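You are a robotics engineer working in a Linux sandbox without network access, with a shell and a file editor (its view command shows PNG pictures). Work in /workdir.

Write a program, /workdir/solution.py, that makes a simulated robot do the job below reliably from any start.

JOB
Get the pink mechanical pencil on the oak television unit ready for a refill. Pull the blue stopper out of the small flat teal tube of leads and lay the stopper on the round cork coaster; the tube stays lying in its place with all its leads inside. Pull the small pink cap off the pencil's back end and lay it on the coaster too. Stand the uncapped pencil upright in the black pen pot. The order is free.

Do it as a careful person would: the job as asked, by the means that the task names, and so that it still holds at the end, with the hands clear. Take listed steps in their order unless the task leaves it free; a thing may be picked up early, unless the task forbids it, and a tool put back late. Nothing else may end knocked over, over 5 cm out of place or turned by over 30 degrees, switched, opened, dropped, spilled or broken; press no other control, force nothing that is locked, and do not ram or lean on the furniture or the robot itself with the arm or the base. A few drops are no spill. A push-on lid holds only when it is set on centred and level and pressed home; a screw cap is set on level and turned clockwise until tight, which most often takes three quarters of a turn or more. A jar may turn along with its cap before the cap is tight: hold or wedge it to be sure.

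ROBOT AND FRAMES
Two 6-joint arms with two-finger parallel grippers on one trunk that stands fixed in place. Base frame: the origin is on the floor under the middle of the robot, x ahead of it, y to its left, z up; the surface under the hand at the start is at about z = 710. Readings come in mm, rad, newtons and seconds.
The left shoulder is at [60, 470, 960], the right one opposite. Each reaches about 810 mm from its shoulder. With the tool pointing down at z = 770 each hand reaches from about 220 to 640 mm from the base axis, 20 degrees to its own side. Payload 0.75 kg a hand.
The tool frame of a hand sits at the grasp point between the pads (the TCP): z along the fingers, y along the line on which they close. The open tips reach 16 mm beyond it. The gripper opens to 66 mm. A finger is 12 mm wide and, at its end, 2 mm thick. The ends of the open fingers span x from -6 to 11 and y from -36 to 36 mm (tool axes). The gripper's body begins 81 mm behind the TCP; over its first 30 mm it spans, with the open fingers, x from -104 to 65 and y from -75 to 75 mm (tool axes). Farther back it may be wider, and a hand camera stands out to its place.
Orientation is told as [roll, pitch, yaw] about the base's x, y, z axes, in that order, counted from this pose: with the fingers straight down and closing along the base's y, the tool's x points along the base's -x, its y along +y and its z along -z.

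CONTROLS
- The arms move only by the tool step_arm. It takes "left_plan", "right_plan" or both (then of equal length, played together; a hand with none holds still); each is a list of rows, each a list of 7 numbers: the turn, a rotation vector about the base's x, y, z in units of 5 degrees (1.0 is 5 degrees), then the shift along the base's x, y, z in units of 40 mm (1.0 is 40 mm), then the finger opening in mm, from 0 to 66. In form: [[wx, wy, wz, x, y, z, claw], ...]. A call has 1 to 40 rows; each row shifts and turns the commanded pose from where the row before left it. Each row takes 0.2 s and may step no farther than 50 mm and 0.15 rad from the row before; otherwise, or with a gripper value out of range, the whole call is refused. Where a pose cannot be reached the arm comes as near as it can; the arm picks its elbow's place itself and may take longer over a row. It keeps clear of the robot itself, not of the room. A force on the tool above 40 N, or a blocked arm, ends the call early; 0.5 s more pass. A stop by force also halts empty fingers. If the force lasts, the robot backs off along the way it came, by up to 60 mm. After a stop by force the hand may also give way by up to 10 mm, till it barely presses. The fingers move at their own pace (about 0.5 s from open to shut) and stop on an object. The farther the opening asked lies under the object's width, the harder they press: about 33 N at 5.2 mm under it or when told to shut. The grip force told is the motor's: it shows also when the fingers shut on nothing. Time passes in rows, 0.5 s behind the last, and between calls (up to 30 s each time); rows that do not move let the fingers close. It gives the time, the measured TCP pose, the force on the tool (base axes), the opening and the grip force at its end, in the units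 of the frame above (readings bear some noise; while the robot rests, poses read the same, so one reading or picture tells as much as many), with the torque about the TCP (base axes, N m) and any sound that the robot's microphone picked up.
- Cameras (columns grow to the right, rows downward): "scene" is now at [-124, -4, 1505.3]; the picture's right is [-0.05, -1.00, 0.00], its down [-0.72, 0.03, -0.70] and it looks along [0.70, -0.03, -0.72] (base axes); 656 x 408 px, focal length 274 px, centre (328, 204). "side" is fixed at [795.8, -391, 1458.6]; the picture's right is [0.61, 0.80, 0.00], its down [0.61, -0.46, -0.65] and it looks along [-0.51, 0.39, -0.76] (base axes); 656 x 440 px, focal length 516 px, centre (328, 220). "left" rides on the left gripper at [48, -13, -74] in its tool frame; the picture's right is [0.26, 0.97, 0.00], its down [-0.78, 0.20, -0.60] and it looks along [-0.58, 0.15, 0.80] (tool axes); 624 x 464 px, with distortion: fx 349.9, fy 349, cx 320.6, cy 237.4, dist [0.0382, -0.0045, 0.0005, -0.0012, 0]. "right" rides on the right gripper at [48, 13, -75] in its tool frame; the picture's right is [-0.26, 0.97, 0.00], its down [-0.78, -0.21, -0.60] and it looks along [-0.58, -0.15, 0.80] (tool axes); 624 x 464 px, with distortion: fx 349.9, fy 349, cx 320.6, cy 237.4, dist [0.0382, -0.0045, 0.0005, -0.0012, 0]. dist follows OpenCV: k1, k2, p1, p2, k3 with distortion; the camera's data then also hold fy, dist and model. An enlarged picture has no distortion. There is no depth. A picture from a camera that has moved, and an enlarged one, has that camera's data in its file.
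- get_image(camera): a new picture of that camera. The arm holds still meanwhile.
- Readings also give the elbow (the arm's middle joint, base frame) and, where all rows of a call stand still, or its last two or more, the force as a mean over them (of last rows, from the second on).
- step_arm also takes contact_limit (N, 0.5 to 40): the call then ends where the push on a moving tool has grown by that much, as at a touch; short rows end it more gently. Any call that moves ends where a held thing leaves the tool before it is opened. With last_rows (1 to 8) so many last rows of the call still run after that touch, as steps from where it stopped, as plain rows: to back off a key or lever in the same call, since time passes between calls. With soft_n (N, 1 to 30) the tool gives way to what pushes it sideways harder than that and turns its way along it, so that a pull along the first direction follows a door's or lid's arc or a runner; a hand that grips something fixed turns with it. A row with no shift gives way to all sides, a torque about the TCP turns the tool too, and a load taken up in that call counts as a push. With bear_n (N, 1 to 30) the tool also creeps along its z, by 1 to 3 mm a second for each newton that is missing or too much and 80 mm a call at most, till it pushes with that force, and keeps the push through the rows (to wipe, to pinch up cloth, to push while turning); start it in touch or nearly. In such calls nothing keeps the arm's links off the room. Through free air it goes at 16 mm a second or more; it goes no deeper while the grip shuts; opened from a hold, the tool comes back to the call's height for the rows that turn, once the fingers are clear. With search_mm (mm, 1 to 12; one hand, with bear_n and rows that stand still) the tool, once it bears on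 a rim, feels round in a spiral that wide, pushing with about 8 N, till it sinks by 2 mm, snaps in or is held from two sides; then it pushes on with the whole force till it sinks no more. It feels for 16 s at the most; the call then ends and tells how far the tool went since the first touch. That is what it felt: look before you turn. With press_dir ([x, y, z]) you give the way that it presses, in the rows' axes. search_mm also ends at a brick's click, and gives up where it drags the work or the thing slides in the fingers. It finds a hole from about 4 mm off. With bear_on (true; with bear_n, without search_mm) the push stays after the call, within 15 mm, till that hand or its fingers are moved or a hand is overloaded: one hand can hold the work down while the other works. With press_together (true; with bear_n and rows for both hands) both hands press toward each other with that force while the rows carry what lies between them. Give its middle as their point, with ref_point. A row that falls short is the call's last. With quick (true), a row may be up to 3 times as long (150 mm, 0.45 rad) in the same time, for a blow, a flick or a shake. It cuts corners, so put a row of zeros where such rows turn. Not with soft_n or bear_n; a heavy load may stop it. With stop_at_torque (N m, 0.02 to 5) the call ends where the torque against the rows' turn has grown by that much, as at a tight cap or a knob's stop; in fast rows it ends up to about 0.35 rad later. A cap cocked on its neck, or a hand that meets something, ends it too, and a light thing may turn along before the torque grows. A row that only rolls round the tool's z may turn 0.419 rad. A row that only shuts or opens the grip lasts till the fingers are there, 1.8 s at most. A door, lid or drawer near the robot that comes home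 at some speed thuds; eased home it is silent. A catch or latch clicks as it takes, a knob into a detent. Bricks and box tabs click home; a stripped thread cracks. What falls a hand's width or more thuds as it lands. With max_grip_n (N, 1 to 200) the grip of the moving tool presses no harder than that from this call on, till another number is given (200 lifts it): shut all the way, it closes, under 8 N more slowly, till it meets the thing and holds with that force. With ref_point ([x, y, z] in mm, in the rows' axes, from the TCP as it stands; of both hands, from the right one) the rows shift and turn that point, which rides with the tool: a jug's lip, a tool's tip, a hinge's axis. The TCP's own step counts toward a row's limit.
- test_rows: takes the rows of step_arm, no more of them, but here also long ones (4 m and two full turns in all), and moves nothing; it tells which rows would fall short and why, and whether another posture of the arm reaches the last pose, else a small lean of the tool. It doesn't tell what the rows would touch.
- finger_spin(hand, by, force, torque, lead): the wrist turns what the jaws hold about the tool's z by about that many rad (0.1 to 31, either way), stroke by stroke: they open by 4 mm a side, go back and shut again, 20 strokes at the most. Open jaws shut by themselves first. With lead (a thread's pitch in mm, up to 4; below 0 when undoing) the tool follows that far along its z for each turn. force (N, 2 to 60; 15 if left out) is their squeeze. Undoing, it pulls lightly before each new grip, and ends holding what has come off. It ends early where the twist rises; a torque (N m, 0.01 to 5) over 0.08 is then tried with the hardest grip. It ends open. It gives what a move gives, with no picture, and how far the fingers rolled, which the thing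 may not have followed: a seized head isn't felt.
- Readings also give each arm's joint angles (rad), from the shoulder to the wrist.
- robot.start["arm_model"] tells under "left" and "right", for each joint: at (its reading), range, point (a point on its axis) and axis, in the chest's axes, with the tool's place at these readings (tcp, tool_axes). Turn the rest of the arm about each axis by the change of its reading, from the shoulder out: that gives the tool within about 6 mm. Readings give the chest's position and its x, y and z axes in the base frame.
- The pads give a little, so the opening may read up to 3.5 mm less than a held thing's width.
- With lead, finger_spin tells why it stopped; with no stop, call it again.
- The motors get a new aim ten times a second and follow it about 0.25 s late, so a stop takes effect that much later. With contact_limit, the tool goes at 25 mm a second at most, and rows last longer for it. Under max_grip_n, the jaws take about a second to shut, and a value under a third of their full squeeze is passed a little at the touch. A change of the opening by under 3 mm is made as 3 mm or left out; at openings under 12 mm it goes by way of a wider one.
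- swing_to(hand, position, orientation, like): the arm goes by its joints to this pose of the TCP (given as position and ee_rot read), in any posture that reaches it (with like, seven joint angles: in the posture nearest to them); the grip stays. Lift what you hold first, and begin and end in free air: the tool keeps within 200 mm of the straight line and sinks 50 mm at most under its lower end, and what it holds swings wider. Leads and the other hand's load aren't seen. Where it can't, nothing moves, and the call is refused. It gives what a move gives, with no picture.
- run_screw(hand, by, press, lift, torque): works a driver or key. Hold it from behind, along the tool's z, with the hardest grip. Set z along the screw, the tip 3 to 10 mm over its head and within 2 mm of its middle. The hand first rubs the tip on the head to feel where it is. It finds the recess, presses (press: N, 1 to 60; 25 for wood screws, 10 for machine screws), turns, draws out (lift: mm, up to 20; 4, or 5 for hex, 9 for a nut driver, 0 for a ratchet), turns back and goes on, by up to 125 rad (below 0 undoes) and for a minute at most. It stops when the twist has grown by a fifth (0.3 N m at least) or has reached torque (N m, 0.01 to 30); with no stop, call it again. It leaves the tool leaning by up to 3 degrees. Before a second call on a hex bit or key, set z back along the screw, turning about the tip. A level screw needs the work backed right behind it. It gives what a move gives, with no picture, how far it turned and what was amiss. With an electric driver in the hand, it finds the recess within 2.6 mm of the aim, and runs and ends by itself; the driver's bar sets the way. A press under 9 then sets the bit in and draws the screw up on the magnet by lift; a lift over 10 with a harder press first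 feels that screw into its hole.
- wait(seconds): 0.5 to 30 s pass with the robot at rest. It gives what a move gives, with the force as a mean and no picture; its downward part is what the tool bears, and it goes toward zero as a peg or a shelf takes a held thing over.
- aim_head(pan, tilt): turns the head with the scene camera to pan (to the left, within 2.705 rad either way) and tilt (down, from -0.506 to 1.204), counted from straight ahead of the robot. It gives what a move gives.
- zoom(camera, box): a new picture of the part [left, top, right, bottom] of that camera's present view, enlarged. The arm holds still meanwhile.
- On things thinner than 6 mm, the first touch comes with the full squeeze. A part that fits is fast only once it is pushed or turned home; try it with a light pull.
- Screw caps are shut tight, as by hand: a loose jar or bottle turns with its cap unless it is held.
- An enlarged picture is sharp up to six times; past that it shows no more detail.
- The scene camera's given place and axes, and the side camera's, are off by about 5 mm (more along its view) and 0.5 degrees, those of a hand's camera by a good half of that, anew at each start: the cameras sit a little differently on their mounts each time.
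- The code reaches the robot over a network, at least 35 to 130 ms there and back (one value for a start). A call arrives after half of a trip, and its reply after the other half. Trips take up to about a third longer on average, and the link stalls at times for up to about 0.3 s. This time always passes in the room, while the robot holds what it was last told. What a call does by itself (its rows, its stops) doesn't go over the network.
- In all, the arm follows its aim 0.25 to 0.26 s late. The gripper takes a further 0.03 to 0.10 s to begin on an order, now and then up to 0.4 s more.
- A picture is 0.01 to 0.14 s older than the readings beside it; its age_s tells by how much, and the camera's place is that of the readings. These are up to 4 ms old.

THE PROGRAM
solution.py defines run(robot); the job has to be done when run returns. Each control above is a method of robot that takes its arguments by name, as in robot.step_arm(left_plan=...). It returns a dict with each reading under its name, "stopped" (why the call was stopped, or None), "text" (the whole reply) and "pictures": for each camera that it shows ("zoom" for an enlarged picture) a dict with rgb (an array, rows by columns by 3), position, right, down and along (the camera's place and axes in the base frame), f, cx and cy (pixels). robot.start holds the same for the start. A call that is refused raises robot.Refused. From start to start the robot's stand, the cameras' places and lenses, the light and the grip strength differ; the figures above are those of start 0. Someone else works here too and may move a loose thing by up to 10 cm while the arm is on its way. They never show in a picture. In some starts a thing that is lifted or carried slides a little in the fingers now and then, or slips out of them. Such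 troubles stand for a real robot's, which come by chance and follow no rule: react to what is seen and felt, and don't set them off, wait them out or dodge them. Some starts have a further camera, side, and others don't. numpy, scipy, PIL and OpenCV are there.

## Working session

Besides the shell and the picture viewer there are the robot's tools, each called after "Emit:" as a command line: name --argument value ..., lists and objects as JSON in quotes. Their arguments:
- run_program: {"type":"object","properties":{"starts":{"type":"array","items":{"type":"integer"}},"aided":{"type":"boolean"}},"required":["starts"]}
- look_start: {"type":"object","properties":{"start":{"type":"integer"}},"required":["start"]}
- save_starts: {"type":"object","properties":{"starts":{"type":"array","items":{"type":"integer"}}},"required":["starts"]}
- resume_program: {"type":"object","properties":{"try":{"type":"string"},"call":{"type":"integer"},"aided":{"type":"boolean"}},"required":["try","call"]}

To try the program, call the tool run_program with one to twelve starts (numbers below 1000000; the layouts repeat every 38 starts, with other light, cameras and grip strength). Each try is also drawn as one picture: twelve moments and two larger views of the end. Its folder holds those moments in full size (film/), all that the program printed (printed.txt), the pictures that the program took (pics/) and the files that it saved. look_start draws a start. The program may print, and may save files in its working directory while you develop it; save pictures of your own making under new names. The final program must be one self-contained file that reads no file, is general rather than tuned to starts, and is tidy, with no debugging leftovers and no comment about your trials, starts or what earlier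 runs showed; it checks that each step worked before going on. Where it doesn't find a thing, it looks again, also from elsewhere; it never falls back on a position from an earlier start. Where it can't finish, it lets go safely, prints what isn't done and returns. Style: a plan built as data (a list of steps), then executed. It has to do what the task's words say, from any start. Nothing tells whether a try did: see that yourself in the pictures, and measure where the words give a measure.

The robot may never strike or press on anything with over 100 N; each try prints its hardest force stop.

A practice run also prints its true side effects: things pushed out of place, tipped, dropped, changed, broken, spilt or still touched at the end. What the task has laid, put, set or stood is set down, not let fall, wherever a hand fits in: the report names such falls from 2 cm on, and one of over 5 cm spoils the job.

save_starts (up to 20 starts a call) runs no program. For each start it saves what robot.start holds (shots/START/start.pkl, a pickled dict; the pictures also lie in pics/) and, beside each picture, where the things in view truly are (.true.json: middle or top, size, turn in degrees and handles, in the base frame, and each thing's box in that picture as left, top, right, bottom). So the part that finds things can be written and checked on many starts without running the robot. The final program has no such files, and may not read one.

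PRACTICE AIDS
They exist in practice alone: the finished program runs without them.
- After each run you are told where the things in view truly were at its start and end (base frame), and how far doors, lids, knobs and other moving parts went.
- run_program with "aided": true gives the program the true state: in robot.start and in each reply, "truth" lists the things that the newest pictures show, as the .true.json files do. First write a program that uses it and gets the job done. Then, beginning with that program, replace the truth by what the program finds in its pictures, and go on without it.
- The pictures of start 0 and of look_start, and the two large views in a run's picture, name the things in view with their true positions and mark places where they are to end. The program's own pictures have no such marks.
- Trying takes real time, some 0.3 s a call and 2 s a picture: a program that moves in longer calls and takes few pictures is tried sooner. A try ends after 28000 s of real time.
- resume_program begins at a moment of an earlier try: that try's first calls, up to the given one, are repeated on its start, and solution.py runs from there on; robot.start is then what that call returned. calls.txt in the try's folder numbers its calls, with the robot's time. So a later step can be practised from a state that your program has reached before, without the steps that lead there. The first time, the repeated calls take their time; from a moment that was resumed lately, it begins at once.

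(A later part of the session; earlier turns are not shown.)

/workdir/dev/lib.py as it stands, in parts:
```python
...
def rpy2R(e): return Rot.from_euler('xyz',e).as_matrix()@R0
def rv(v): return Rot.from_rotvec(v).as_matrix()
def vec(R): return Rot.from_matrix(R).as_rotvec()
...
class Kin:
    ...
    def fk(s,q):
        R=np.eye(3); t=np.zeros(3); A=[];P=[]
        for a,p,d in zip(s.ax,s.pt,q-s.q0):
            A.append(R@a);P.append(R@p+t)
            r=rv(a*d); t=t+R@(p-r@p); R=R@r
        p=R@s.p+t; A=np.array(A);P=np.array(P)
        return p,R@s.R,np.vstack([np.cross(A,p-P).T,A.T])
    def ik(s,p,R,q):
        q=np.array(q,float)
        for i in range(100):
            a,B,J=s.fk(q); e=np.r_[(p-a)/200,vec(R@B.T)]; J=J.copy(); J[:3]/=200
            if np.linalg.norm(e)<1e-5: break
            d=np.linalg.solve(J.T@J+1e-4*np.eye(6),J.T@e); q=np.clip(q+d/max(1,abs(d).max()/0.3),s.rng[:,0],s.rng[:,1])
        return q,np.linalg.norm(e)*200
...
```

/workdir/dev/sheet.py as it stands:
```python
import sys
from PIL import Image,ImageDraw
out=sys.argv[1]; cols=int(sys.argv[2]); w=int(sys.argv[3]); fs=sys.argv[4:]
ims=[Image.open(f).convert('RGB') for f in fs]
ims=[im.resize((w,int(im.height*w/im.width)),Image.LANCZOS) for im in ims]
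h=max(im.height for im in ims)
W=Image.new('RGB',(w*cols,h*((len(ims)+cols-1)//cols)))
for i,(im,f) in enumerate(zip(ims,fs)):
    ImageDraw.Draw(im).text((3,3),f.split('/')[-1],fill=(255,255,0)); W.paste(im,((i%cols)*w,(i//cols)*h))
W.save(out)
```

Emit:
run_program --starts '[0,4]' --aided true

```text
start 0: the program ran to its end; ended at 166 s after 140 calls; force stops 0; side effects: none; picture: runs/004_start0/film.png
truly, at the start (base frame, mm): lead tube middle [415.0, 120.0, 713.0], turned -90.0 degrees; pink pencil button middle [469.0, -129.0, 715.0], slid to -0.0 (shut 0.0, open 3.0); mechanical pencil middle [470.0, -61.0, 716.0], turned 0.0 degrees; pen pot middle [590.0, -150.0, 759.0], turned -90.0 degrees; lead tube cap middle [380.0, 120.0, 713.0], turned -90.0 degrees; fine pencil lead middle [416.0, 118.0, 712.0], turned -90.0 degrees; coaster middle [560.0, 50.0, 713.0], turned -90.0 degrees; pencil cap middle [469.0, -133.0, 715.0], turned 0.0 degrees
truly, at the end (base frame, mm): lead tube middle [415.0, 120.0, 713.0], turned -90.0 degrees; pink pencil button middle [469.0, -129.0, 715.0], slid to -0.0 (shut 0.0, open 3.0); mechanical pencil middle [470.0, -61.0, 716.0], turned 0.0 degrees; pen pot middle [590.0, -150.0, 759.0], turned -90.0 degrees; lead tube cap middle [380.0, 120.0, 713.0], turned -90.0 degrees; fine pencil lead middle [413.0, 121.0, 712.0], turned -90.0 degrees; fine pencil lead middle [416.0, 122.0, 712.0], turned -90.0 degrees; fine pencil lead middle [412.0, 120.0, 712.0], turned -90.0 degrees; fine pencil lead middle [415.0, 120.0, 712.0], turned -90.0 degrees; fine pencil lead middle [414.0, 119.0, 712.0], turned -90.0 degrees; fine pencil lead middle [416.0, 118.0, 712.0], turned -90.0 degrees
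truly, parts that move: pink pencil button slides from 0 (shut) to 3 (open) mm: -0 at the start, -0 to -0 on the way, -0 at the end
 [ -7.7  -6.3 -21.8] [-2.9  0.9  0.3] F [15.3, 16.8, -9.0] 66.0 
r 126.1 cmd [330. -50. 780.] err [ -4.5  -6.3 -14.6] [-2.5  0.7 -0.4] F [11.1, 12.5, -8.7] 66.0 
r 129.7 cmd [ 400. -120.  850.] err [ -7.5  -6.9 -19.9] [-1.3  1.5 -0.7] F [-2.3, -2.6, -9.4] 66.0 
r 131.3 cmd [400. -60. 800.] err [-3.6 -4.  -0.4] [ 0.2 -0.1 -0.2] F [-14.7, -19.0, 2.3] 66.0 
r 132.9 cmd [400. -60. 800.] err [-3.  -3.5 -0.4] [ 0.3 -0.2 -0.2] F [-13.2, -17.3, 1.6] 66.0 
r 134.6 cmd [400. -60. 800.] err [-2.9 -3.1 -0.3] [ 0.3 -0.2 -0.2] F [-11.5, -15.5, 1.1] 66.0 
r 136.2 cmd [400. -60. 800.] err [-2.8 -3.1  0. ] [ 0.3 -0.3 -0.1] F [-10.3, -13.0, 1.6] 66.0 
r 139.8 cmd [400. -60. 800.] err [-2.7 -2.7 -0.1] [ 0.3 -0.3 -0.1] F [-8.3, -9.7, 2.4] 66.0 
r 141.1 cmd [402. -60. 800.] err [-4.6 -2.7 -0.7] [ 0.3 -0.2 -0.1] F [-15.4, -17.7, 1.8] 66.0 
r 142.3 cmd [404. -60. 800.] err [-5.  -2.7 -0.5] [ 0.2 -0.2 -0.3] F [-15.3, -17.8, 2.2] 66.0 
r 143.6 cmd [406. -60. 800.] err [-5.4 -2.7 -0.5] [ 0.2 -0.2 -0.3] F [-15.0, -17.6, 2.0] 66.0 
r 144.8 cmd [404. -60. 800.] err [-3.4 -2.7 -0.6] [ 0.2 -0.2 -0.3] F [-1.2, -3.3, 2.8] 66.0 
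r 146.1 cmd [402. -60. 800.] err [-1.5 -2.8 -0.8] [ 0.2 -0.2 -0.2] F [3.9, 4.0, 2.7] 66.0 
r 147.3 cmd [400. -60. 800.] err [-1.8 -3.3 -2.8] [ 0.   0.  -0.2] F [7.2, 9.1, 2.8] 66.0 
r 148.6 cmd [400. -58. 800.] err [-2.7 -4.7 -3.2] [ 0.   0.  -0.2] F [-1.7, -1.5, 2.5] 66.0 
r 149.8 cmd [400. -56. 800.] err [-3.2 -4.7 -1.9] [ 0.1 -0.1 -0.2] F [-10.8, -14.0, 1.5] 66.0 
r 151.1 cmd [400. -54. 800.] err [-3.3 -4.5 -0.9] [ 0.2 -0.2 -0.2] F [-14.9, -19.1, 1.2] 66.0 
r 152.3 cmd [400. -56. 800.] err [-3.3 -2.4 -1. ] [ 0.2 -0.2 -0.2] F [-2.5, -2.4, 2.5] 66.0 
r 153.6 cmd [400. -58. 800.] err [-3.9 -1.3 -2.2] [ 0.1 -0.1 -0.2] F [4.5, 6.3, 2.1] 66.0 
r 154.8 cmd [400. -60. 800.] err [-5. -2. -5.] [-0.2  0.1 -0.2] F [8.5, 10.5, 0.3] 66.0 
r 156.1 cmd [400. -60. 802.] err [-5.  -2.2 -7.2] [-0.2  0.1 -0.2] F [2.0, 4.8, -0.3] 66.0 
r 157.3 cmd [400. -60. 804.] err [-5.  -2.4 -9.2] [-0.2  0.2 -0.2] F [2.3, 4.7, -1.3] 66.0 
r 158.6 cmd [400. -60. 806.] err [ -5.   -3.  -11.3] [-0.4  0.3 -0.2] F [3.4, 4.2, -3.0] 66.0 
r 159.8 cmd [400. -60. 804.] err [-5.  -3.1 -9.2] [-0.4  0.3 -0.3] F [3.9, 4.4, -2.2] 66.0 
r 161.1 cmd [400. -60. 802.] err [-5.  -3.2 -7.2] [-0.4  0.3 -0.3] F [5.3, 7.6, -0.2] 66.0 
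r 162.3 cmd [400. -60. 800.] err [-4.6 -2.9 -5.4] [-0.3  0.2 -0.3] F [6.0, 8.6, 0.8] 66.0 
r 165.9 cmd [ 300. -380.  950.] err [-0.3  1.6  0.5] [ 0.3  0.3 -0. ] F [13.0, 5.5, 0.1] 66.0

start 4: the program ran to its end; ended at 160 s after 140 calls; force stops 0; side effects: none; picture: runs/004_start4/film.png
truly, at the start (base frame, mm): lead tube middle [415.0, 120.0, 713.0], turned -90.0 degrees; pink pencil button middle [469.0, -129.0, 715.0], slid to -0.0 (shut 0.0, open 3.0); mechanical pencil middle [470.0, -61.0, 716.0], turned 0.0 degrees; pen pot middle [590.0, -150.0, 759.0], turned -90.0 degrees; lead tube cap middle [380.0, 120.0, 713.0], turned -90.0 degrees; coaster middle [560.0, 50.0, 713.0], turned -90.0 degrees
truly, at the end (base frame, mm): lead tube middle [415.0, 120.0, 713.0], turned -90.0 degrees; pink pencil button middle [469.0, -129.0, 715.0], slid to -0.0 (shut 0.0, open 3.0); mechanical pencil middle [470.0, -61.0, 716.0], turned 0.0 degrees; pen pot middle [590.0, -150.0, 759.0], turned -90.0 degrees; lead tube cap middle [380.0, 120.0, 713.0], turned -90.0 degrees; fine pencil lead middle [413.0, 121.0, 712.0], turned -90.0 degrees; fine pencil lead middle [416.0, 122.0, 712.0], turned -90.0 degrees; fine pencil lead middle [412.0, 119.0, 712.0], turned -90.0 degrees; fine pencil lead middle [415.0, 120.0, 712.0], turned -90.0 degrees; fine pencil lead middle [414.0, 119.0, 712.0], turned -90.0 degrees; fine pencil lead middle [416.0, 118.0, 712.0], turned -90.0 degrees
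truly, parts that move: pink pencil button slides from 0 (shut) to 3 (open) mm: -0 at the start, -0 to -0 on the way, -0 at the end
err [ -6.5  -6.7 -21.4] [-3.1  1.   0. ] F [15.8, 15.4, -9.9] 65.9 
r 121.0 cmd [330. -50. 780.] err [ -4.2  -4.3 -14.1] [-2.9  0.8 -0.4] F [11.0, 12.1, -8.4] 65.9 
r 124.5 cmd [ 400. -120.  850.] err [ -7.5  -7.2 -18.3] [-1.4  1.6 -0.5] F [1.4, 1.0, -8.5] 65.9 
r 126.0 cmd [400. -60. 800.] err [-3.8 -5.4  1.5] [ 0.1 -0.2 -0.1] F [-14.7, -18.2, 1.7] 65.9 
r 127.6 cmd [400. -60. 800.] err [-3.8 -4.5  1.5] [ 0.2 -0.2  0. ] F [-13.3, -17.5, 2.0] 65.9 
r 129.2 cmd [400. -60. 800.] err [-3.7 -4.1  1.6] [ 0.2 -0.3  0. ] F [-11.5, -14.5, 1.6] 65.9 
r 130.8 cmd [400. -60. 800.] err [-3.5 -3.9  1.6] [ 0.2 -0.3  0. ] F [-10.2, -13.7, 1.8] 65.9 
r 134.4 cmd [400. -60. 800.] err [-3.4 -3.5  1.5] [ 0.2 -0.3  0. ] F [-8.3, -11.0, 2.6] 65.9 
r 135.6 cmd [402. -60. 800.] err [-4.7 -3.1  1. ] [ 0.1 -0.2  0. ] F [-16.0, -18.6, 2.8] 65.9 
r 136.8 cmd [404. -60. 800.] err [-5.8 -2.4  1.4] [ 0.2 -0.2  0. ] F [-15.6, -17.2, 2.3] 65.9 
r 138.0 cmd [406. -60. 800.] err [-5.5 -2.2  0.5] [ 0.2 -0.3 -0.1] F [-15.3, -18.0, 1.6] 65.9 
r 139.2 cmd [404. -60. 800.] err [-3.4 -2.2  0.5] [ 0.2 -0.3 -0.1] F [-3.9, -3.6, 2.5] 65.9 
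r 140.4 cmd [402. -60. 800.] err [-2.2 -3.3 -1.2] [-0.  -0.1 -0.1] F [9.3, 9.5, 1.3] 65.9 
r 141.6 cmd [400. -60. 800.] err [-1.9 -3.7 -2.3] [-0.2  0.   0. ] F [8.9, 9.7, 1.0] 65.9 
r 142.8 cmd [400. -58. 800.] err [-3.4 -4.6 -2.5] [-0.2  0.  -0.1] F [-5.0, -6.8, 1.0] 65.9 
r 144.0 cmd [400. -56. 800.] err [-3.3 -5.1 -1.8] [-0.  -0.1 -0.1] F [-12.8, -18.5, 1.2] 65.9 
r 145.2 cmd [400. -54. 800.] err [-2.7 -4.1  1.6] [ 0.2 -0.3 -0.1] F [-14.9, -19.0, 1.9] 65.9 
r 146.4 cmd [400. -56. 800.] err [-2.6 -2.   1.6] [ 0.2 -0.3  0. ] F [-5.5, -5.1, 2.6] 65.9 
r 147.6 cmd [400. -58. 800.] err [-2.7 -0.1  1.4] [ 0.2 -0.3  0. ] F [2.9, 3.3, 1.9] 65.9 
r 148.8 cmd [400. -60. 800.] err [-4.3  0.3 -1.4] [-0.  -0.1 -0.1] F [7.8, 10.4, 1.8] 65.9 
r 150.0 cmd [400. -60. 802.] err [-5.1 -1.  -4.8] [-0.3  0.1 -0.1] F [8.5, 11.4, 1.0] 65.9 
r 151.2 cmd [400. -60. 804.] err [-5.1 -1.2 -7. ] [-0.3  0.1 -0.1] F [4.6, 5.0, -0.9] 65.9 
r 152.4 cmd [400. -60. 806.] err [-5.2 -1.4 -9.1] [-0.3  0.1 -0.1] F [7.5, 10.0, -2.1] 65.9 
r 153.7 cmd [400. -60. 804.] err [-5.3 -1.8 -7.2] [-0.3  0.1 -0.1] F [6.8, 8.2, -0.7] 65.9 
r 154.9 cmd [400. -60. 802.] err [-5.3 -1.9 -5.2] [-0.4  0.1 -0.1] F [1.2, 2.1, 0.5] 65.9 
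r 156.1 cmd [400. -60. 800.] err [-5.  -1.7 -3.3] [-0.3  0.1 -0.1] F [0.9, 2.4, 0.1] 65.9 
r 159.7 cmd [ 300. -380.  950.] err [0.5 2.1 0.8] [ 0.4  0.1 -0. ] F [12.7, 5.2, -0.2] 65.9
```

```bash
cd /workdir; ls runs/004_start0; sed -n 2,30p runs/004_start0/printed.txt | cut -c1-130; cat > dev/loc.py <<'E'
import sys; sys.path.insert(0,'dev')
from lib import *
import cv2
def projd(p,X):
    d=np.array(X,float)-p['position']; z=d@p['along']; x=(d@p['right'])/z; y=(d@p['down'])/z
    if 'dist' in p:
        k1,k2,p1,p2,k3=p['dist']; r=x*x+y*y; g=1+k1*r+k2*r*r
        x,y=x*g+2*p1*x*y+p2*(r+2*x*x),y*g+p1*(r+2*y*y)+2*p2*x*y
    return np.stack([p['cx']+p['f']*x,p['cy']+p.get('fy',p['f'])*y],-1),z
def ortho(p,x0,x1,y0,y1,res,z=710):
    xs=np.arange(x0,x1,res); ys=np.arange(y0,y1,res)
    X=np.stack(np.broadcast_arrays(xs[:,None],ys[None],z),-1)
    u,d=projd(p,X); u=(u-0.5).astype(np.float32); h,w=p['rgb'].shape[:2]
    ok=(d>0)&(u[...,0]>1)&(u[...,0]<w-2)&(u[...,1]>1)&(u[...,1]<h-2)
    return cv2.remap(p['rgb'],u[...,0],u[...,1],cv2.INTER_LINEAR)*ok[...,None],ok
if __name__=='__main__':
    L=pickle.load(open('runs/004_start0/log.pkl','rb'))
    Z=[e['r']['pictures']['zoom'] for e in L['log'] if e['kind']=='zoom']
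    S=0;N=0
    for z in Z[:4]:
        o,ok=ortho(z,280,720,-330,330,0.75); S=S+o.astype(float);N=N+ok[...,None]
    cv2.imwrite('dev/o.png',(S/np.maximum(N,1))[::-1,::-1,::-1])
E
python3 dev/loc.py;  python3 dev/sheet.py dev/s.png 5 300 $(ls runs/004_start0/pics/*left.png | sed -n 2,21p)
```

```text
calls.txt
film
film.png
log.pkl
pics
printed.txt
solution.py
l 3.0 cmd [300. 380. 950.] err [-1.7 -0.3  4.1] [-0.3  0.5  0. ] F [12.4, -6.4, 1.9] 66.0 
r 5.8 cmd [ 300. -380.  950.] err [-2.  -0.5  0.5] [0.  0.9 0. ] F [14.2, 6.5, 2.2] 66.0 
l 9.7 cmd [400. 120. 850.] err [-3.7  3.7  4.2] [-0.6  0.   0. ] F [-13.1, 13.4, -0.3] 66.0 
l 11.1 cmd [400. 120. 780.] err [-0.9  1.   9.2] [-0.9 -0.3  0.1] F [3.2, -2.6, 5.2] 66.0 
l 12.3 cmd [440. 120. 780.] err [-6.3  2.4  4.4] [-0.5  0.   0. ] F [-14.8, 12.5, 2.9] 66.0 
l 13.5 cmd [400. 120. 780.] err [ -5.5   6.6 -12.7] [ 0.9  1.4 -0. ] F [15.1, -13.9, -7.3] 66.0 
l 14.9 cmd [400.  60. 780.] err [-3.5  4.8  3.2] [-0.5 -0.   0.1] F [-13.3, 16.1, 2.7] 66.0 
l 16.3 cmd [400. 120. 780.] err [ -7.2   4.8 -12.6] [ 0.9  1.3 -0. ] F [13.3, -14.8, -7.1] 66.0 
l 18.5 cmd [400. 120. 780.] err [ -6.7   7.1 -12. ] [ 1.6  0.6 -0.5] F [7.7, -9.1, -8.1] 66.0 
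l 20.8 cmd [400. 120. 780.] err [-7.3  7.4 -8.6] [ 2.5  0.9 -0.1] F [-4.8, 5.5, -4.8] 66.0 
l 22.4 cmd [400. 120. 780.] err [ -7.4   3.8 -11.1] [ 2.9  1.  -0. ] F [13.1, -11.2, -9.4] 66.0 
l 24.6 cmd [400. 120. 780.] err [-5.6  1.9  4.9] [ 0.3 -0.5  0.8] F [-14.5, 10.5, 4.1] 66.0 
l 26.8 cmd [400. 120. 780.] err [-2.8  3.5  5. ] [-0.5 -0.1  0.9] F [-16.8, 15.8, 3.3] 66.0 
l 28.8 cmd [400. 120. 780.] err [ -5.1   6.3 -11.8] [1.  1.4 0.4] F [11.5, -13.6, -8.7] 66.0 
l 31.0 cmd [400. 120. 780.] err [ -6.9   5.  -11.6] [ 0.8  1.9 -0.4] F [7.6, -8.8, -10.4] 66.0 
l 32.4 cmd [400. 120. 780.] err [-5.2  2.9  4.7] [-0.9  0.6 -0.2] F [-12.9, 12.8, 3.4] 66.0 
l 34.5 cmd [400. 120. 780.] err [-4.8  1.9  5.2] [-0.1  1.8  0.4] F [-13.7, 12.9, 3.4] 66.0 
l 37.0 cmd [400.   0. 780.] err [-2.7  5.   3.2] [-0.4  0.7 -0.1] F [-17.6, 24.3, 2.6] 66.0 
l 38.8 cmd [400. -50. 780.] err [ -4.2  10.2 -23.1] [ 1.7  2.2 -0.4] F [13.2, -20.0, -9.1] 66.0 
l 41.2 cmd [400.   0. 780.] err [-3.7  2.   2.3] [-0.3 -0.6 -0.5] F [-17.2, 24.0, 3.6] 66.0 
l 44.9 cmd [400.   0. 780.] err [ -7.9   6.9 -19.1] [ 3.3  1.  -0.2] F [14.9, -16.5, -10.3] 66.0 
l 46.5 cmd [330.  50. 780.] err [ -4.3   5.9 -11.6] [3.  0.8 0.4] F [11.5, -11.3, -8.9] 66.0 
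l 50.1 cmd [400. 120. 850.] err [ -7.    6.2 -17.2] [1.4 1.6 0.5] F [-0.1, 0.6, -8.9] 66.0 
l 51.6 cmd [400.  60. 800.] err [-3.9  4.1  3.7] [-0.2 -0.2  0.1] F [-14.5, 17.9, 1.7] 66.0 
l 53.3 cmd [400.  60. 800.] err [-3.7  3.3  3.6] [-0.3 -0.2  0.1] F [-12.5, 16.6, 2.8] 66.0 
l 55.0 cmd [400.  60. 800.] err [-3.6  3.   3.6] [-0.3 -0.3  0.1] F [-10.5, 14.5, 3.0] 66.0 
l 56.6 cmd [400.  60. 800.] err [-3.3  2.5  3.7] [-0.3 -0.3  0.1] F [-9.8, 11.8, 1.9] 66.0 
l 60.2 cmd [400.  60. 800.] err [-3.2  2.2  3.6] [-0.3 -0.3 -0. ] F [-7.2, 9.7, 1.9] 66.0 
l 61.5 cmd [402.  60. 800.] err [-4.7  1.5  3.4] [-0.3 -0.3 -0. ] F [-14.2, 17.5, 2.2] 66.0 [ WARN:0@0.245] global loadsave.cpp:1063 imwrite_ Unsupported depth image for selected encoder is fallbacked to CV_8U.
```

View /workdir/dev/o.png

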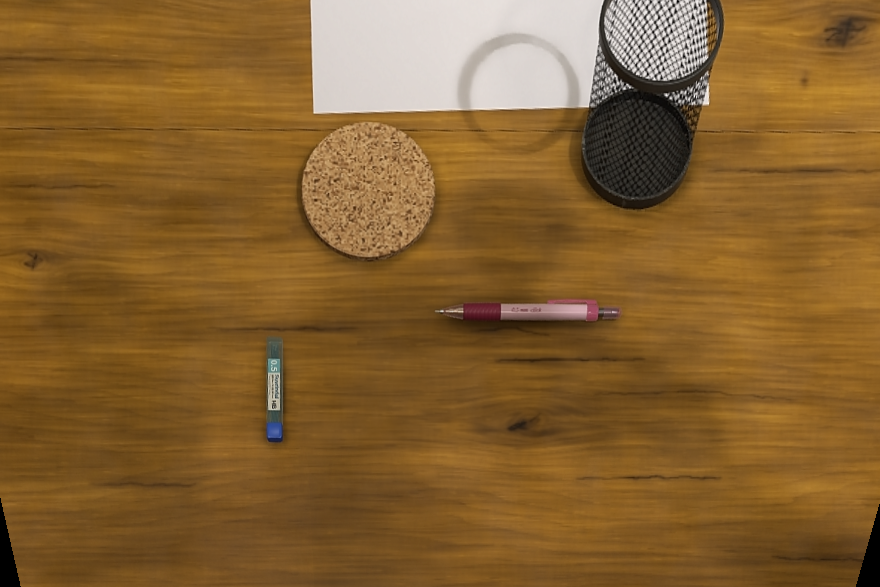

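View /workdir/dev/s.png

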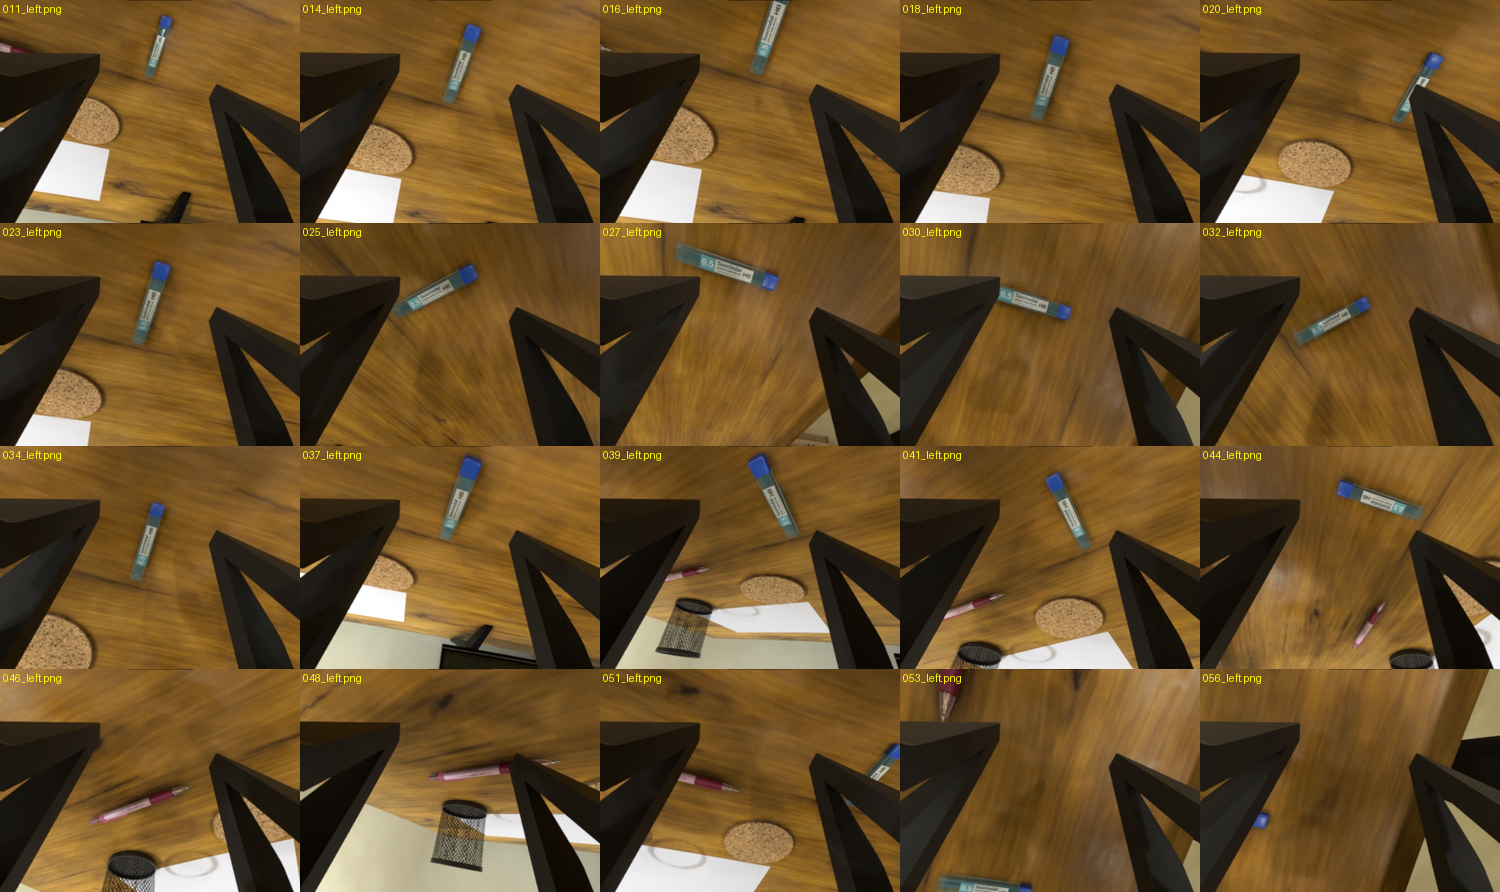

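```bash
cd /workdir; cat > dev/a1.py <<'E'
import sys; sys.path.insert(0,'dev')
from lib import *
np.set_printoptions(linewidth=200,suppress=True,precision=1)
L=pickle.load(open(sys.argv[1]+'/log.pkl','rb'))
s=L['start']
for h in ('left',):
    K=Kin(s['arm_model'][h],np.array(s['chest position'])); qp=K.q0; qc=K.q0
    for e in L['log']:
        if e['kind']=='move' and e['h']==h:
            r=e['r']; q=np.array(r[h+'_joint angles'])[[0,1,3,4,5,6]]
            p,R,J=K.fk(q); pr=np.array(r[h+'_position']); Rr=rpy2R(r[h+'_ee_rot'])
            q,_=K.ik(pr,Rr,q)
            qn,_=K.ik(*e['cmd'][h],q)
            W=np.r_[r[h+'_contact_force'],np.array(r[h+'_torque'])*1000]
            f=lambda v,m='%6.0f':''.join(m%x for x in v)
            print('dqc',f((qn-qc)*1000),'|err',f((q-qn)*1000,'%6.1f'),'|tau',f(J.T@W/1000,'%6.2f'),'|fk',f(p-pr,'%5.1f')); qc=qn
E
python3 dev/a1.py runs/004_start0
```

```text
dqc   -557  -607  1058     1  -463  -556 |err   -2.7  -6.2  -9.0   8.4  21.9  -5.8 |tau   0.41 -0.26 -4.53  0.21 -2.47 -0.01 |fk   0.1 -0.1  0.6
dqc    441   852  -811     0   -40   441 |err   -3.0 -27.5  33.6   8.5 -14.0  -6.7 |tau   0.00  1.81  5.91  0.06  3.42  0.02 |fk   0.0  0.4  0.3
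dqc     -0   120    44     0  -164    -0 |err   -3.2 -29.8  21.5   9.2  -6.6  -6.5 |tau  -0.27 -2.95 -2.54 -0.01 -0.56  0.03 |fk  -0.8 -0.1 -0.1
dqc    -56    86  -170    -0    84   -55 |err    2.3 -31.5  45.3   7.7 -19.9  -1.6 |tau   0.44  1.65  5.78  0.16  3.60  0.04 |fk  -0.5 -0.1  0.3
dqc     56   -86   170     0   -84    55 |err   -3.8  17.1  18.2   7.2  -7.1  -8.2 |tau  -0.50 -0.15 -5.72 -0.16 -3.84 -0.04 |fk  -0.4  0.0  0.6
dqc     79   139  -276     0   137    79 |err   -2.9 -30.7  48.8   6.5 -25.1  -4.9 |tau  -0.05  2.00  6.08  0.07  3.89  0.03 |fk  -0.4  0.0  0.1
dqc    -79  -139   276    -0  -137   -79 |err    1.5  16.8  18.4   6.6  -7.7  -2.5 |tau   0.28 -0.12 -5.53  0.20 -3.72  0.06 |fk   0.4 -0.2  0.9
dqc     -0    -0     0     0    -1   785 |err    4.6  12.4  24.8 -14.3  -9.0   4.7 |tau   0.43  1.63 -2.55  0.05 -2.38 -0.04 |fk  -0.5  0.1  0.1
dqc      0    -0     0    -0    -1   786 |err    7.8  11.7  12.6 -21.8  17.8  18.7 |tau  -0.22  3.49  3.68  0.08  1.23  0.03 |fk  -0.7  0.8 -0.7
dqc   -137  -104   290   631  -370  -631 |err   15.8  16.8  -0.7 -69.8   6.5  73.8 |tau  -0.62  1.44 -4.27  0.29 -2.59 -0.10 |fk  -0.4 -0.1  0.1
dqc    -35   159  -322  -137   476  -592 |err    6.9 -32.7  42.2  -3.2 -22.8  15.3 |tau   1.32  0.94  5.24 -0.41  3.28  0.10 |fk  -0.3  0.2  0.5
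dqc     80   125  -279  -265   301  -514 |err   -5.1 -32.2  45.3   9.5 -21.8   1.6 |tau   0.37  2.10  6.48 -0.47  4.25  0.02 |fk   0.0  0.2  0.5
dqc    202  -271   545  -684  -717   615 |err   -2.5  17.5  11.5  11.5  -1.2  -4.0 |tau   0.44  0.96 -4.67 -0.28 -2.88  0.09 |fk  -0.5  0.6 -0.2
dqc   -108   -55   110   441  -235 -1220 |err   -3.6  17.5  10.3  38.8   5.2 -40.1 |tau   0.36  2.44 -2.32 -0.01 -1.87 -0.07 |fk  -0.6  0.1  0.1
dqc     -2   147  -344    14   546   -14 |err   -4.3 -27.4  34.9  23.1 -11.5 -21.2 |tau   0.17  1.34  5.69  0.05  3.42  0.03 |fk  -0.3 -0.0  0.5
dqc      0    -0     0    -1    -0  -785 |err   -5.7 -11.4   1.9  28.9  30.5 -14.8 |tau   0.38  1.31  5.73  0.17  3.44  0.06 |fk  -0.4 -0.3  0.7
dqc    145   345  -687     1   341   930 |err   -6.3 -34.0  56.9  15.0 -21.0 -12.0 |tau  -0.04  3.57  7.51  0.01  5.75  0.01 |fk   0.1  0.6  0.3
dqc     86  -186   471  -242  -784   265 |err  -10.3  27.2  17.1  45.3  -4.7 -46.3 |tau  -0.12  0.96 -4.89 -0.12 -3.16  0.07 |fk  -0.5 -0.0  0.3
dqc    -86   185  -471   243   783   521 |err    4.9 -35.2  62.5  -5.4 -37.2  -2.6 |tau   0.05  2.94  7.13 -0.09  5.65 -0.08 |fk   0.0  0.3  0.0
dqc   -117  -251   605   598  -668  1026 |err   11.2  26.1   2.2 -59.1   9.6  53.7 |tau  -1.18  1.69 -4.54  0.14 -3.27 -0.15 |fk  -0.5 -0.4  0.5
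dqc     42  -209   431   227  -190  -232 |err    9.4  18.3  -5.4 -95.0   6.8 102.4 |tau  -1.58  1.48 -3.87  0.17 -2.28 -0.07 |fk  -0.5  0.2 -0.0
dqc    -70    -6  -393  -825   681  -939 |err   -0.1  20.5  27.4   4.1 -11.2   6.8 |tau  -0.26  4.05  2.19  0.04 -0.24  0.09 |fk   0.2  0.2  0.4
dqc     79   226  -240     0    14    79 |err    0.6 -29.4  43.5   0.3 -19.1   2.5 |tau  -0.16  2.38  6.74  0.06  4.28  0.04 |fk  -0.6  0.0  0.2
dqc      0     0    -0     0     0     0 |err    1.1 -27.2  39.6   1.0 -18.2   2.6 |tau  -0.51  1.50  5.74 -0.08  3.89  0.01 |fk   0.3 -0.4  0.8
dqc     -0     0    -0     0     0     0 |err    1.9 -27.0  39.3  -0.7 -19.3   4.2 |tau  -0.64  1.00  4.78 -0.11  3.34  0.03 |fk  -0.0  0.1 -0.2
dqc     -0     0    -0     0     0    -0 |err    2.0 -25.2  35.4  -0.7 -17.2   4.3 |tau  -0.00  1.17  4.25  0.12  2.84  0.02 |fk  -0.1  0.4 -0.0
dqc     -3     5    -9    -0     4    -3 |err    5.2 -25.3  36.7  -0.7 -18.5   5.5 |tau  -0.18  2.03  6.38  0.07  4.16  0.08 |fk  -0.4  0.1  0.1
dqc     -3     5    -9    -0     4    -3 |err    6.3 -27.2  39.4  -1.4 -18.5   8.9 |tau   0.34  2.88  6.84  0.18  4.22  0.02 |fk   0.1  0.4 -0.4
dqc     -3     5    -9    -0     4    -3 |err    6.1 -26.0  37.5  -1.4 -17.8   8.7 |tau   1.09  2.48  6.53  0.50  4.15  0.07 |fk  -0.5  0.2  0.5
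dqc      3    -5     9     0    -4     3 |err    3.0 -21.2  28.4  -1.4 -13.5   5.5 |tau   0.34 -0.81  0.72  0.21  1.08  0.05 |fk  -0.6  0.1  0.6
dqc      3    -5     9     0    -4     3 |err    0.2 -16.1  24.1  -1.1 -11.4   2.7 |tau  -0.20 -2.12 -3.29 -0.01 -1.62 -0.00 |fk  -0.5  0.1  0.5
dqc      3    -5     9     0    -4     3 |err    0.6 -13.1  23.0   0.6 -12.0   2.4 |tau   0.22 -2.50 -3.24  0.11 -1.47 -0.01 |fk  -0.4 -0.1  0.4
dqc     -2    -5    11    -0    -5    -2 |err    2.9  -7.6  24.1  -0.4 -12.9   5.0 |tau  -0.22 -2.38 -3.99 -0.04 -2.13  0.01 |fk  -0.8 -0.1  0.4
dqc     -2    -5    11    -0    -5    -2 |err    6.0  -2.5  23.0  -2.1 -10.4   8.9 |tau   0.02 -2.08 -4.42  0.16 -2.52  0.09 |fk  -0.2 -0.6  0.3
dqc     -2    -5    10    -0    -5    -2 |err    6.1   2.4  22.4  -1.8 -11.9   8.9 |tau   0.74 -1.38 -4.64  0.35 -2.96  0.05 |fk  -0.8 -0.0  0.1
dqc      2     5   -10     0     5     2 |err    3.5  -2.9  32.4  -1.8 -16.5   6.3 |tau   0.03  1.93  1.84  0.12  0.58  0.08 |fk  -0.1  0.6 -0.0
dqc      2     5   -11     0     5     2 |err    1.5  -8.8  41.1  -1.8 -19.4   4.2 |tau  -0.53  2.49  4.26 -0.15  2.22 -0.01 |fk  -0.6 -0.2  0.1
dqc      2     5   -11     0     5     2 |err   -0.4 -13.1  41.1  -2.1 -17.8   2.5 |tau  -0.50  2.68  4.84 -0.11  2.62  0.02 |fk  -0.1  0.2  0.2
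dqc      0    -3    -1    -0     4     0 |err    0.2  -9.8  38.2  -2.1 -18.3   3.1 |tau  -0.43  2.83  5.15 -0.09  2.82  0.00 |fk  -0.0  0.6  0.3
dqc      0    -3    -1    -0     4     0 |err    0.4  -6.1  37.2  -1.8 -18.2   3.1 |tau  -0.03  2.42  3.22  0.05  1.42  0.01 |fk  -0.6 -0.2  0.2
dqc      0    -3    -1    -0     4     0 |err    1.3  -3.3  35.1  -2.1 -15.3   4.1 |tau   0.02  3.15  4.40  0.06  2.08  0.01 |fk  -0.1 -0.1  0.2
dqc      0     3     1     0    -4    -0 |err    1.0  -7.0  33.9  -0.8 -11.9   3.3 |tau  -0.46  1.05  0.96 -0.12  0.56  0.02 |fk  -0.2  0.2 -0.1
dqc     -0     3     1     0    -4    -0 |err    2.3 -10.4  32.8  -2.0 -12.2   5.1 |tau  -0.39  0.50  1.10 -0.07  0.87  0.04 |fk   0.2  0.3  0.1
dqc     -0     3     1     0    -4    -0 |err    1.8 -13.1  30.4  -1.8 -12.1   4.6 |tau  -0.13 -0.55  0.16  0.00  0.55 -0.00 |fk  -0.1  0.4 -0.0
dqc   -520 -1077  1051    -0    26  -519 |err    7.3  -0.4 -11.5   6.2  12.9   4.0 |tau   0.25 -0.44 -4.67  0.11 -3.08 -0.03 |fk  -0.3  0.3  0.1
```

```bash
cd /workdir; cat > dev/align.py <<'E'
import sys; sys.path.insert(0,'dev')
from loc import *
np.set_printoptions(linewidth=200,suppress=True,precision=1)
RES=1.0; X0,X1,Y0,Y1=250,800,-330,380
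def wood(rgb):
    f=cv2.GaussianBlur(rgb.astype(np.float32),(0,0),1.0)+1
    return (f[...,0]>45)&(f[...,2]/f[...,0]<0.55)&(f[...,1]/f[...,0]>0.5)&(f[...,1]/f[...,0]<0.87)
def band(g,m,s):
    m=m.astype(np.float32); B=lambda s:cv2.GaussianBlur(g*m,(0,0),s)/(cv2.GaussianBlur(m,(0,0),s)+1e-4)
    return B(s)-B(s*4)
def move(p,d,c):
    R=rv(d[3:]); q=dict(p)
    for k in('right','down','along'): q[k]=R@p[k]
    q['position']=c+R@(p['position']-c)+d[:3]; return q
def align(p,ref,refok,refwood,c):
    xs=np.arange(X0,X1,RES); ys=np.arange(Y0,Y1,RES)
    X=np.stack(np.broadcast_arrays(xs[:,None],ys[None],710.),-1)
    f=cv2.GaussianBlur(p['rgb'].astype(np.float32),(0,0),1)
    free=cv2.erode((f.max(2)>52).astype(np.uint8),np.ones((9,9)))
    im=np.dstack([np.log(f[...,0]+10),free,cv2.erode(wood(p['rgb']).astype(np.uint8),np.ones((9,9)))]).astype(np.float32)
    G=np.log(ref[...,0]+10).astype(np.float32)
    for s,it,w in ((6,8,0),(4,6,0),(2.5,6,0),(1.5,6,1),(1,6,1)):
        for k in range(it):
            o,ok=ortho(dict(p,rgb=im),X0,X1,Y0,Y1,RES); o=o.astype(np.float32)
            D=X-p['position']; m=ok&refok&(o[...,1]>.99)&(np.linalg.norm(D,axis=2)<2.8*(p['position'][2]-710))
            if w: m&=(o[...,2]>.99)&refwood
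            if m.sum()<500: return p,0
            a=band(o[...,0],m,s); b=band(G,m,s); m=cv2.erode(m.astype(np.uint8),np.ones((5,5)))>0
            if m.sum()<300: return p,0
            a*=b[m].std()/a[m].std(); gx,gy=np.gradient((a+b)/2,RES); d=D[m]
            g=np.stack([gx[m],gy[m],-(gx[m]*d[:,0]+gy[m]*d[:,1])/d[:,2]],1)
            J=np.hstack([g,np.cross(X[m]-c,g)/100]); r=(a-b)[m]; W=1/(1+(r/(2*r.std()))**2)
            H=J.T@(J*W[:,None]); dd=np.linalg.solve(H+np.eye(6)*np.trace(H)*(1e-3 if s>3 else 1e-6),J.T@(r*W)); dd[3:]/=100
            c2=c+dd[:3]; p=move(p,dd,c); c=c2
    return p,np.corrcoef(a[m],b[m])[0,1]
if __name__=='__main__':
    L=pickle.load(open(sys.argv[1]+'/log.pkl','rb'))
    Z=[e['r']['pictures']['zoom'] for e in L['log'] if e['kind']=='zoom']
    S=0;N=0
    for z in Z[:4]:
        o,ok=ortho(dict(z,rgb=cv2.GaussianBlur(z['rgb'],(0,0),.7)),X0,X1,Y0,Y1,RES); S=S+o.astype(np.float32);N=N+ok[...,None]
    ref=(S/np.maximum(N,1)).astype(np.float32); ok=(N[...,0]>0)&(cv2.erode(ref.max(2),np.ones((5,5)))>35)
    rw=cv2.erode(wood(ref).astype(np.uint8),np.ones((9,9)))>0
    out=[]
    for e in L['log']:
        if e['kind']=='pic' and e['cam']!='scene':
            h=e['cam']; p=e['r']['pictures'][h]; t=np.array(e['last'][h+'_position']); Rt=rpy2R(e['last'][h+'_ee_rot'])
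            q,cc=align(p,ref,ok,rw,t)
            M=lambda p:np.array([p['right'],p['down'],p['along']]).T
            dR=M(q)@np.linalg.inv(M(p)); dt=q['position']+dR@(t-p['position'])-t
            out.append((h,e['last'],dt,vec(dR),cc))
            print(h[0],t.round(),'cc %.2f'%cc,'dt',dt,'dw',np.degrees(vec(dR)),'tool',Rt.T@dt,np.degrees(Rt.T@vec(dR)))
    pickle.dump((L['start']['arm_model'],out),open(sys.argv[1]+'/al.pkl','wb'))
E
python3 dev/align.py runs/004_start0 & python3 dev/align.py runs/004_start4 > /tmp/o4; wait; head -21 /tmp/o4
```

```text
l [396. 124. 854.] cc 0.87 dt [16.6 -1.  -1.2] dw [-1.4 -1.   2.5] tool [-16.6  -1.    1.2] [ 1.4 -1.  -2.5]
l [399. 121. 789.] cc 0.83 dt [17.  -1.7 -1.4] dw [-1.3 -1.   2.6] tool [-17.   -1.7   1.5] [ 1.3 -1.  -2.5]
l [434. 122. 784.] cc 0.86 dt [17.3 -1.4 -1.4] dw [-1.4 -1.1  2.5] tool [-17.3  -1.4   1.4] [ 1.4 -1.1 -2.5]
l [394. 127. 767.] cc 0.81 dt [17.2 -1.8 -1.6] dw [-1.2 -1.   2.7] tool [-17.3  -1.9   1.2] [ 1.2 -1.  -2.7]
l [396.  65. 783.] cc 0.84 dt [16.4 -2.2 -1.2] dw [-1.5 -0.8  2.4] tool [-16.4  -2.2   1.3] [ 1.5 -0.8 -2.4]
l [393. 125. 767.] cc 0.79 dt [17.  -1.8 -1.6] dw [-1.2 -1.   2.7] tool [-17.   -1.9   1.2] [ 1.3 -1.  -2.7]
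l [393. 127. 768.] cc 0.91 dt [15.2  2.2 -1. ] dw [-1.6 -0.8  2.4] tool [-12.3  -9.1   0.9] [ 1.7  0.6 -2.4]
l [393. 127. 771.] cc 0.94 dt [10.8  3.9 -0.8] dw [-1.8 -0.8  2.4] tool [ -3.9 -10.8   0.8] [ 0.7  1.9 -2.4]
l [393. 124. 769.] cc 0.92 dt [13.8  6.9 -2.4] dw [-0.9 -0.2  2.9] tool [ -7.2 -13.8  -0.6] [ 1.3  0.9 -2.6]
l [394. 122. 785.] cc 0.89 dt [16.7  2.6 -4.3] dw [ 0.5 -0.3  2.8] tool [-14.1 -10.2  -1.6] [ 1.1 -0.6 -2.6]
l [397. 124. 785.] cc 0.93 dt [16.7 -1.1 -4.3] dw [-0.2 -1.1  2.7] tool [-17.2  -1.4  -1.6] [ 1.1 -1.2 -2.4]
l [395. 126. 768.] cc 0.75 dt [15.4 -3.6  0.6] dw [-1.9 -0.3  2.4] tool [-14.7  -3.7   4.3] [ 1.1 -0.2 -2.9]
l [393. 125. 768.] cc 0.39 dt [14.5 -6.7 21.1] dw [3.1 4.4 2.5] tool [-20.8   5.3 -15.5] [ 0.1  5.3 -2.8]
l [395. 123. 785.] cc 0.79 dt [14.9 -4.5 -0.9] dw [-1.5 -1.   2.6] tool [-13.7   7.4   0.8] [ 0.3 -1.9 -2.5]
l [395. 122. 785.] cc 0.91 dt [10.3 -7.3 -0.9] dw [-1.6 -1.2  2.5] tool [-7.4 10.2  0.5] [-1.1 -1.7 -2.4]
l [397.   5. 783.] cc 0.86 dt [13.4 -6.4 -0.2] dw [-1.6 -0.8  2.4] tool [-14.    5.    0.1] [ 0.6 -1.7 -2.4]
l [396. -40. 757.] cc 0.93 dt [12.6 -5.8  5.4] dw [-2.6  0.3  1.9] tool [-14.    4.8   1.1] [ 1.  -1.7 -2.7]
l [396.   2. 782.] cc 0.77 dt [15.6 -2.7 -1.2] dw [-1.8 -0.8  2.2] tool [-15.6  -2.5   1.4] [ 1.8 -0.8 -2.2]
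l [392.   7. 761.] cc 0.82 dt [13.   6.5 -2.3] dw [-2.2  0.6  3.2] tool [ -6.8 -13.   -1. ] [ 0.9  2.3 -3. ]
l [326.  56. 768.] cc 0.52 dt [16.2 12.2 -5.7] dw [-5.1  3.2  4.6] tool [-13.2 -16.4  -0.6] [-0.8  5.1 -5.5]
l [393. 126. 833.] cc 0.86 dt [16.8 -1.3 -1.5] dw [-1.3 -1.   2.5] tool [-16.8  -1.5   1. ] [ 1.4 -1.  -2.5]
r [ 395. -125.  851.] cc 0.91 dt [10.7  4.9  0.9] dw [ 4.2  1.2 -4.2] tool [-10.7   4.9  -0.9] [-4.2  1.2  4.3]
r [ 399. -121.  786.] cc 0.92 dt [12.   4.4  1.1] dw [ 4.   1.1 -4.8] tool [-12.    4.5  -1. ] [-3.9  1.   4.8]
r [ 434. -123.  781.] cc 0.86 dt [12.3  4.   1.3] dw [ 4.1  1.  -4.6] tool [-12.3   4.   -1.3] [-4.1  0.9  4.6]
r [ 395. -126.  764.] cc 0.93 dt [12.1  4.4  1. ] dw [ 3.8  1.  -4.9] tool [-12.    4.3  -1.4] [-3.9  1.1  4.8]
r [396. -66. 780.] cc 0.86 dt [11.7  4.3  1.2] dw [ 3.9  1.5 -4.5] tool [-11.7   4.3  -1.2] [-3.9  1.5  4.5]
r [ 392. -125.  764.] cc 0.93 dt [11.9  4.4  1. ] dw [ 3.8  1.  -5. ] tool [-11.9   4.4  -1.3] [-3.9  1.1  4.9]
r [ 393. -127.  765.] cc 0.95 dt [9.9 4.1 1.1] dw [ 3.9  1.  -4.9] tool [-4.2  9.9 -1.3] [-2.   3.6  4.8]
r [ 392. -127.  767.] cc 0.96 dt [8.3 4.3 0.8] dw [ 4.   1.2 -4.9] tool [ 4.2  8.3 -1.1] [1.4 4.  4.8]
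r [ 392. -124.  766.] cc 0.92 dt [17.4  0.2  3.7] dw [ 2.3  0.3 -6. ] tool [ 1.7 17.3 -3.7] [-1.9  2.5  5.6]
r [ 394. -123.  781.] cc 0.86 dt [16.3  5.5  3.7] dw [ 2.6  0.6 -5.6] tool [-5.3 15.5 -6.4] [-3.6  2.2  4.6]
r [ 397. -124.  781.] cc 0.95 dt [12.5  6.8  2. ] dw [ 3.9  0.8 -4.7] tool [-10.9   7.   -6.2] [-5.2  0.9  3.1]
r [ 394. -127.  765.] cc 0.90 dt [10.2  0.3 -0.5] dw [ 4.   1.7 -4.8] tool [-9.5  0.3  3.7] [-2.2  1.8  5.7]
r [ 393. -125.  766.] cc 0.02 dt [34.6 10.3  3.1] dw [-3.1  7.   3.3] tool [-31.1 -17.4   6.8] [-3.7  7.2 -2.1]
r [ 395. -124.  781.] cc 0.76 dt [12.5  7.4  2. ] dw [ 2.8  1.1 -5.9] tool [-14.1  -3.7  -2. ] [-2.8 -1.3  5.9]
r [ 395. -123.  781.] cc -0.01 dt [13.6 20.7 -6.1] dw [-3.  -1.2  4. ] tool [-20.7 -13.7   5.8] [ 1.2  3.  -3.9]
r [397.  -6. 779.] cc 0.79 dt [13.6  3.4  1. ] dw [ 4.7  2.4 -3.5] tool [-12.   -7.3  -1.1] [-5.  -1.7  3.4]
r [395.  40. 754.] cc 0.73 dt [17.3 -1.5  8. ] dw [ 4.2  4.6 -4.4] tool [-13.5 -13.3  -2.1] [-3.5  0.3  6.7]
r [396.  -3. 778.] cc 0.87 dt [12.6  6.2  1.8] dw [ 3.3  2.6 -4. ] tool [-12.7   6.   -1.7] [-3.2  2.6  4.1]
r [392.  -6. 758.] cc 0.83 dt [20.   2.   4.1] dw [ 1.8  2.5 -5.5] tool [ 3.7 19.9 -3. ] [-0.3  1.9  6. ]
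r [326. -56. 765.] cc 0.74 dt [22.2  0.1  1.2] dw [ 1.   3.  -6.2] tool [ 0.9 22.2 -1.1] [-0.2  1.1  6.9]
r [ 392. -127.  830.] cc 0.90 dt [10.9  5.   0.9] dw [ 4.1  1.2 -4.4] tool [-10.8   5.1  -1.3] [-4.2  1.3  4.3]
l [397. 125. 852.] cc 0.88 dt [12.6  3.5 -1.4] dw [ 2.2 -0.6  3.7] tool [-12.6   3.6   1.4] [-2.2 -0.7 -3.6]
l [401. 121. 788.] cc 0.78 dt [12.6  2.9 -2.8] dw [ 2.1 -0.4  3.4] tool [-12.6   2.9   2.9] [-2.1 -0.5 -3.4]
l [435. 123. 783.] cc 0.85 dt [13.   3.9 -2.9] dw [ 2.1 -0.5  3.4] tool [-12.9   3.9   3. ] [-2.1 -0.5 -3.4]
l [397. 126. 769.] cc 0.74 dt [12.4  3.6 -3. ] dw [ 2.1 -0.5  3.4] tool [-12.4   3.6   2.9] [-2.1 -0.5 -3.4]
l [400.  64. 784.] cc 0.82 dt [13.3  0.8 -3.3] dw [ 2.8 -0.4  3.8] tool [-13.3   0.8   3.3] [-2.8 -0.4 -3.8]
l [394. 124. 767.] cc 0.74 dt [12.7  3.5 -2.9] dw [ 2.1 -0.5  3.4] tool [-12.7   3.4   2.7] [-2.  -0.5 -3.4]
l [395. 127. 768.] cc 0.88 dt [12.5  2.2 -2.2] dw [ 1.6 -0.6  3.1] tool [-10.4  -7.3   2.1] [-0.7 -1.5 -3.2]
l [394. 127. 770.] cc 0.92 dt [13.2  1.5 -1.9] dw [ 1.5 -0.9  3.1] tool [ -1.5 -13.2   1.8] [ 0.7 -1.5 -3.2]
l [393. 123. 769.] cc 0.90 dt [ 8.9 -1.2 -3.5] dw [1.  1.7 2.1] tool [-0.2 -9.   3.5] [-0.8 -0.9 -2.6]
l [395. 122. 784.] cc 0.87 dt [ 8.9  2.3 -3.1] dw [2.8 1.3 2.3] tool [-8.4 -4.8 -0.5] [-1.7 -1.1 -3.3]
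l [399. 123. 783.] cc 0.90 dt [10.8  4.7 -2.3] dw [ 3.7 -0.3  3.1] tool [-11.1   4.4  -1.5] [-2.5 -0.4 -4.1]
l [396. 126. 769.] cc 0.69 dt [14.9 -0.  -2.1] dw [ 0.8 -0.7  3.7] tool [-13.4  -0.1   6.8] [-1.9 -0.6 -3.2]
l [394. 124. 770.] cc 0.74 dt [11.4  0.6  0.4] dw [1.6 2.8 3.6] tool [-7.3  8.5  1.9] [-0.4  3.1 -3.7]
l [395. 122. 784.] cc 0.74 dt [12.7  6.8 -2.3] dw [ 1.9 -0.3  3.1] tool [-4.2 13.8  2.1] [-1.5  1.1 -3.1]
l [396. 122. 784.] cc 0.90 dt [13.4  4.9 -1.5] dw [ 2.2 -0.5  3.2] tool [ 4.8 13.4  1. ] [-0.6  2.1 -3.2]
l [397.   6. 782.] cc 0.87 dt [12.3  3.2 -1.9] dw [ 2.  -0.8  3.8] tool [-6.5 11.   1.7] [-2.   0.8 -3.8]
l [398. -43. 757.] cc 0.85 dt [12.2 -1.5 -3.8] dw [-0.   0.8  2.6] tool [-6.8  7.5  7.9] [-0.7  0.5 -2.6]
l [396.   2. 781.] cc 0.72 dt [12.6  1.5 -3.1] dw [ 1.6 -1.   3.6] tool [-12.5   1.6   3.2] [-1.6 -1.  -3.6]
l [392.   5. 761.] cc 0.86 dt [ 8.4 -2.5 -3.9] dw [1.1 1.7 2.1] tool [ 0.5 -8.5  4.5] [-0.6 -1.  -2.7]
l [326.  55. 768.] cc 0.63 dt [ 4.3  0.3 -2.6] dw [-1.8 -0.4  2.1] tool [-1.4 -4.3  2.2] [ 1.3  1.8 -1.6]
l [395. 126. 836.] cc 0.88 dt [12.4  3.4 -2.1] dw [ 2.2 -0.7  3.7] tool [-12.5   3.2   1.9] [-2.1 -0.7 -3.7]/workdir/dev/loc.py:13: RuntimeWarning: overflow encountered in cast
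  u,d=projd(p,X); u=(u-0.5).astype(np.float32); h,w=p['rgb'].shape[:2]
/workdir/dev/loc.py:13: RuntimeWarning: overflow encountered in cast
  u,d=projd(p,X); u=(u-0.5).astype(np.float32); h,w=p['rgb'].shape[:2]
```

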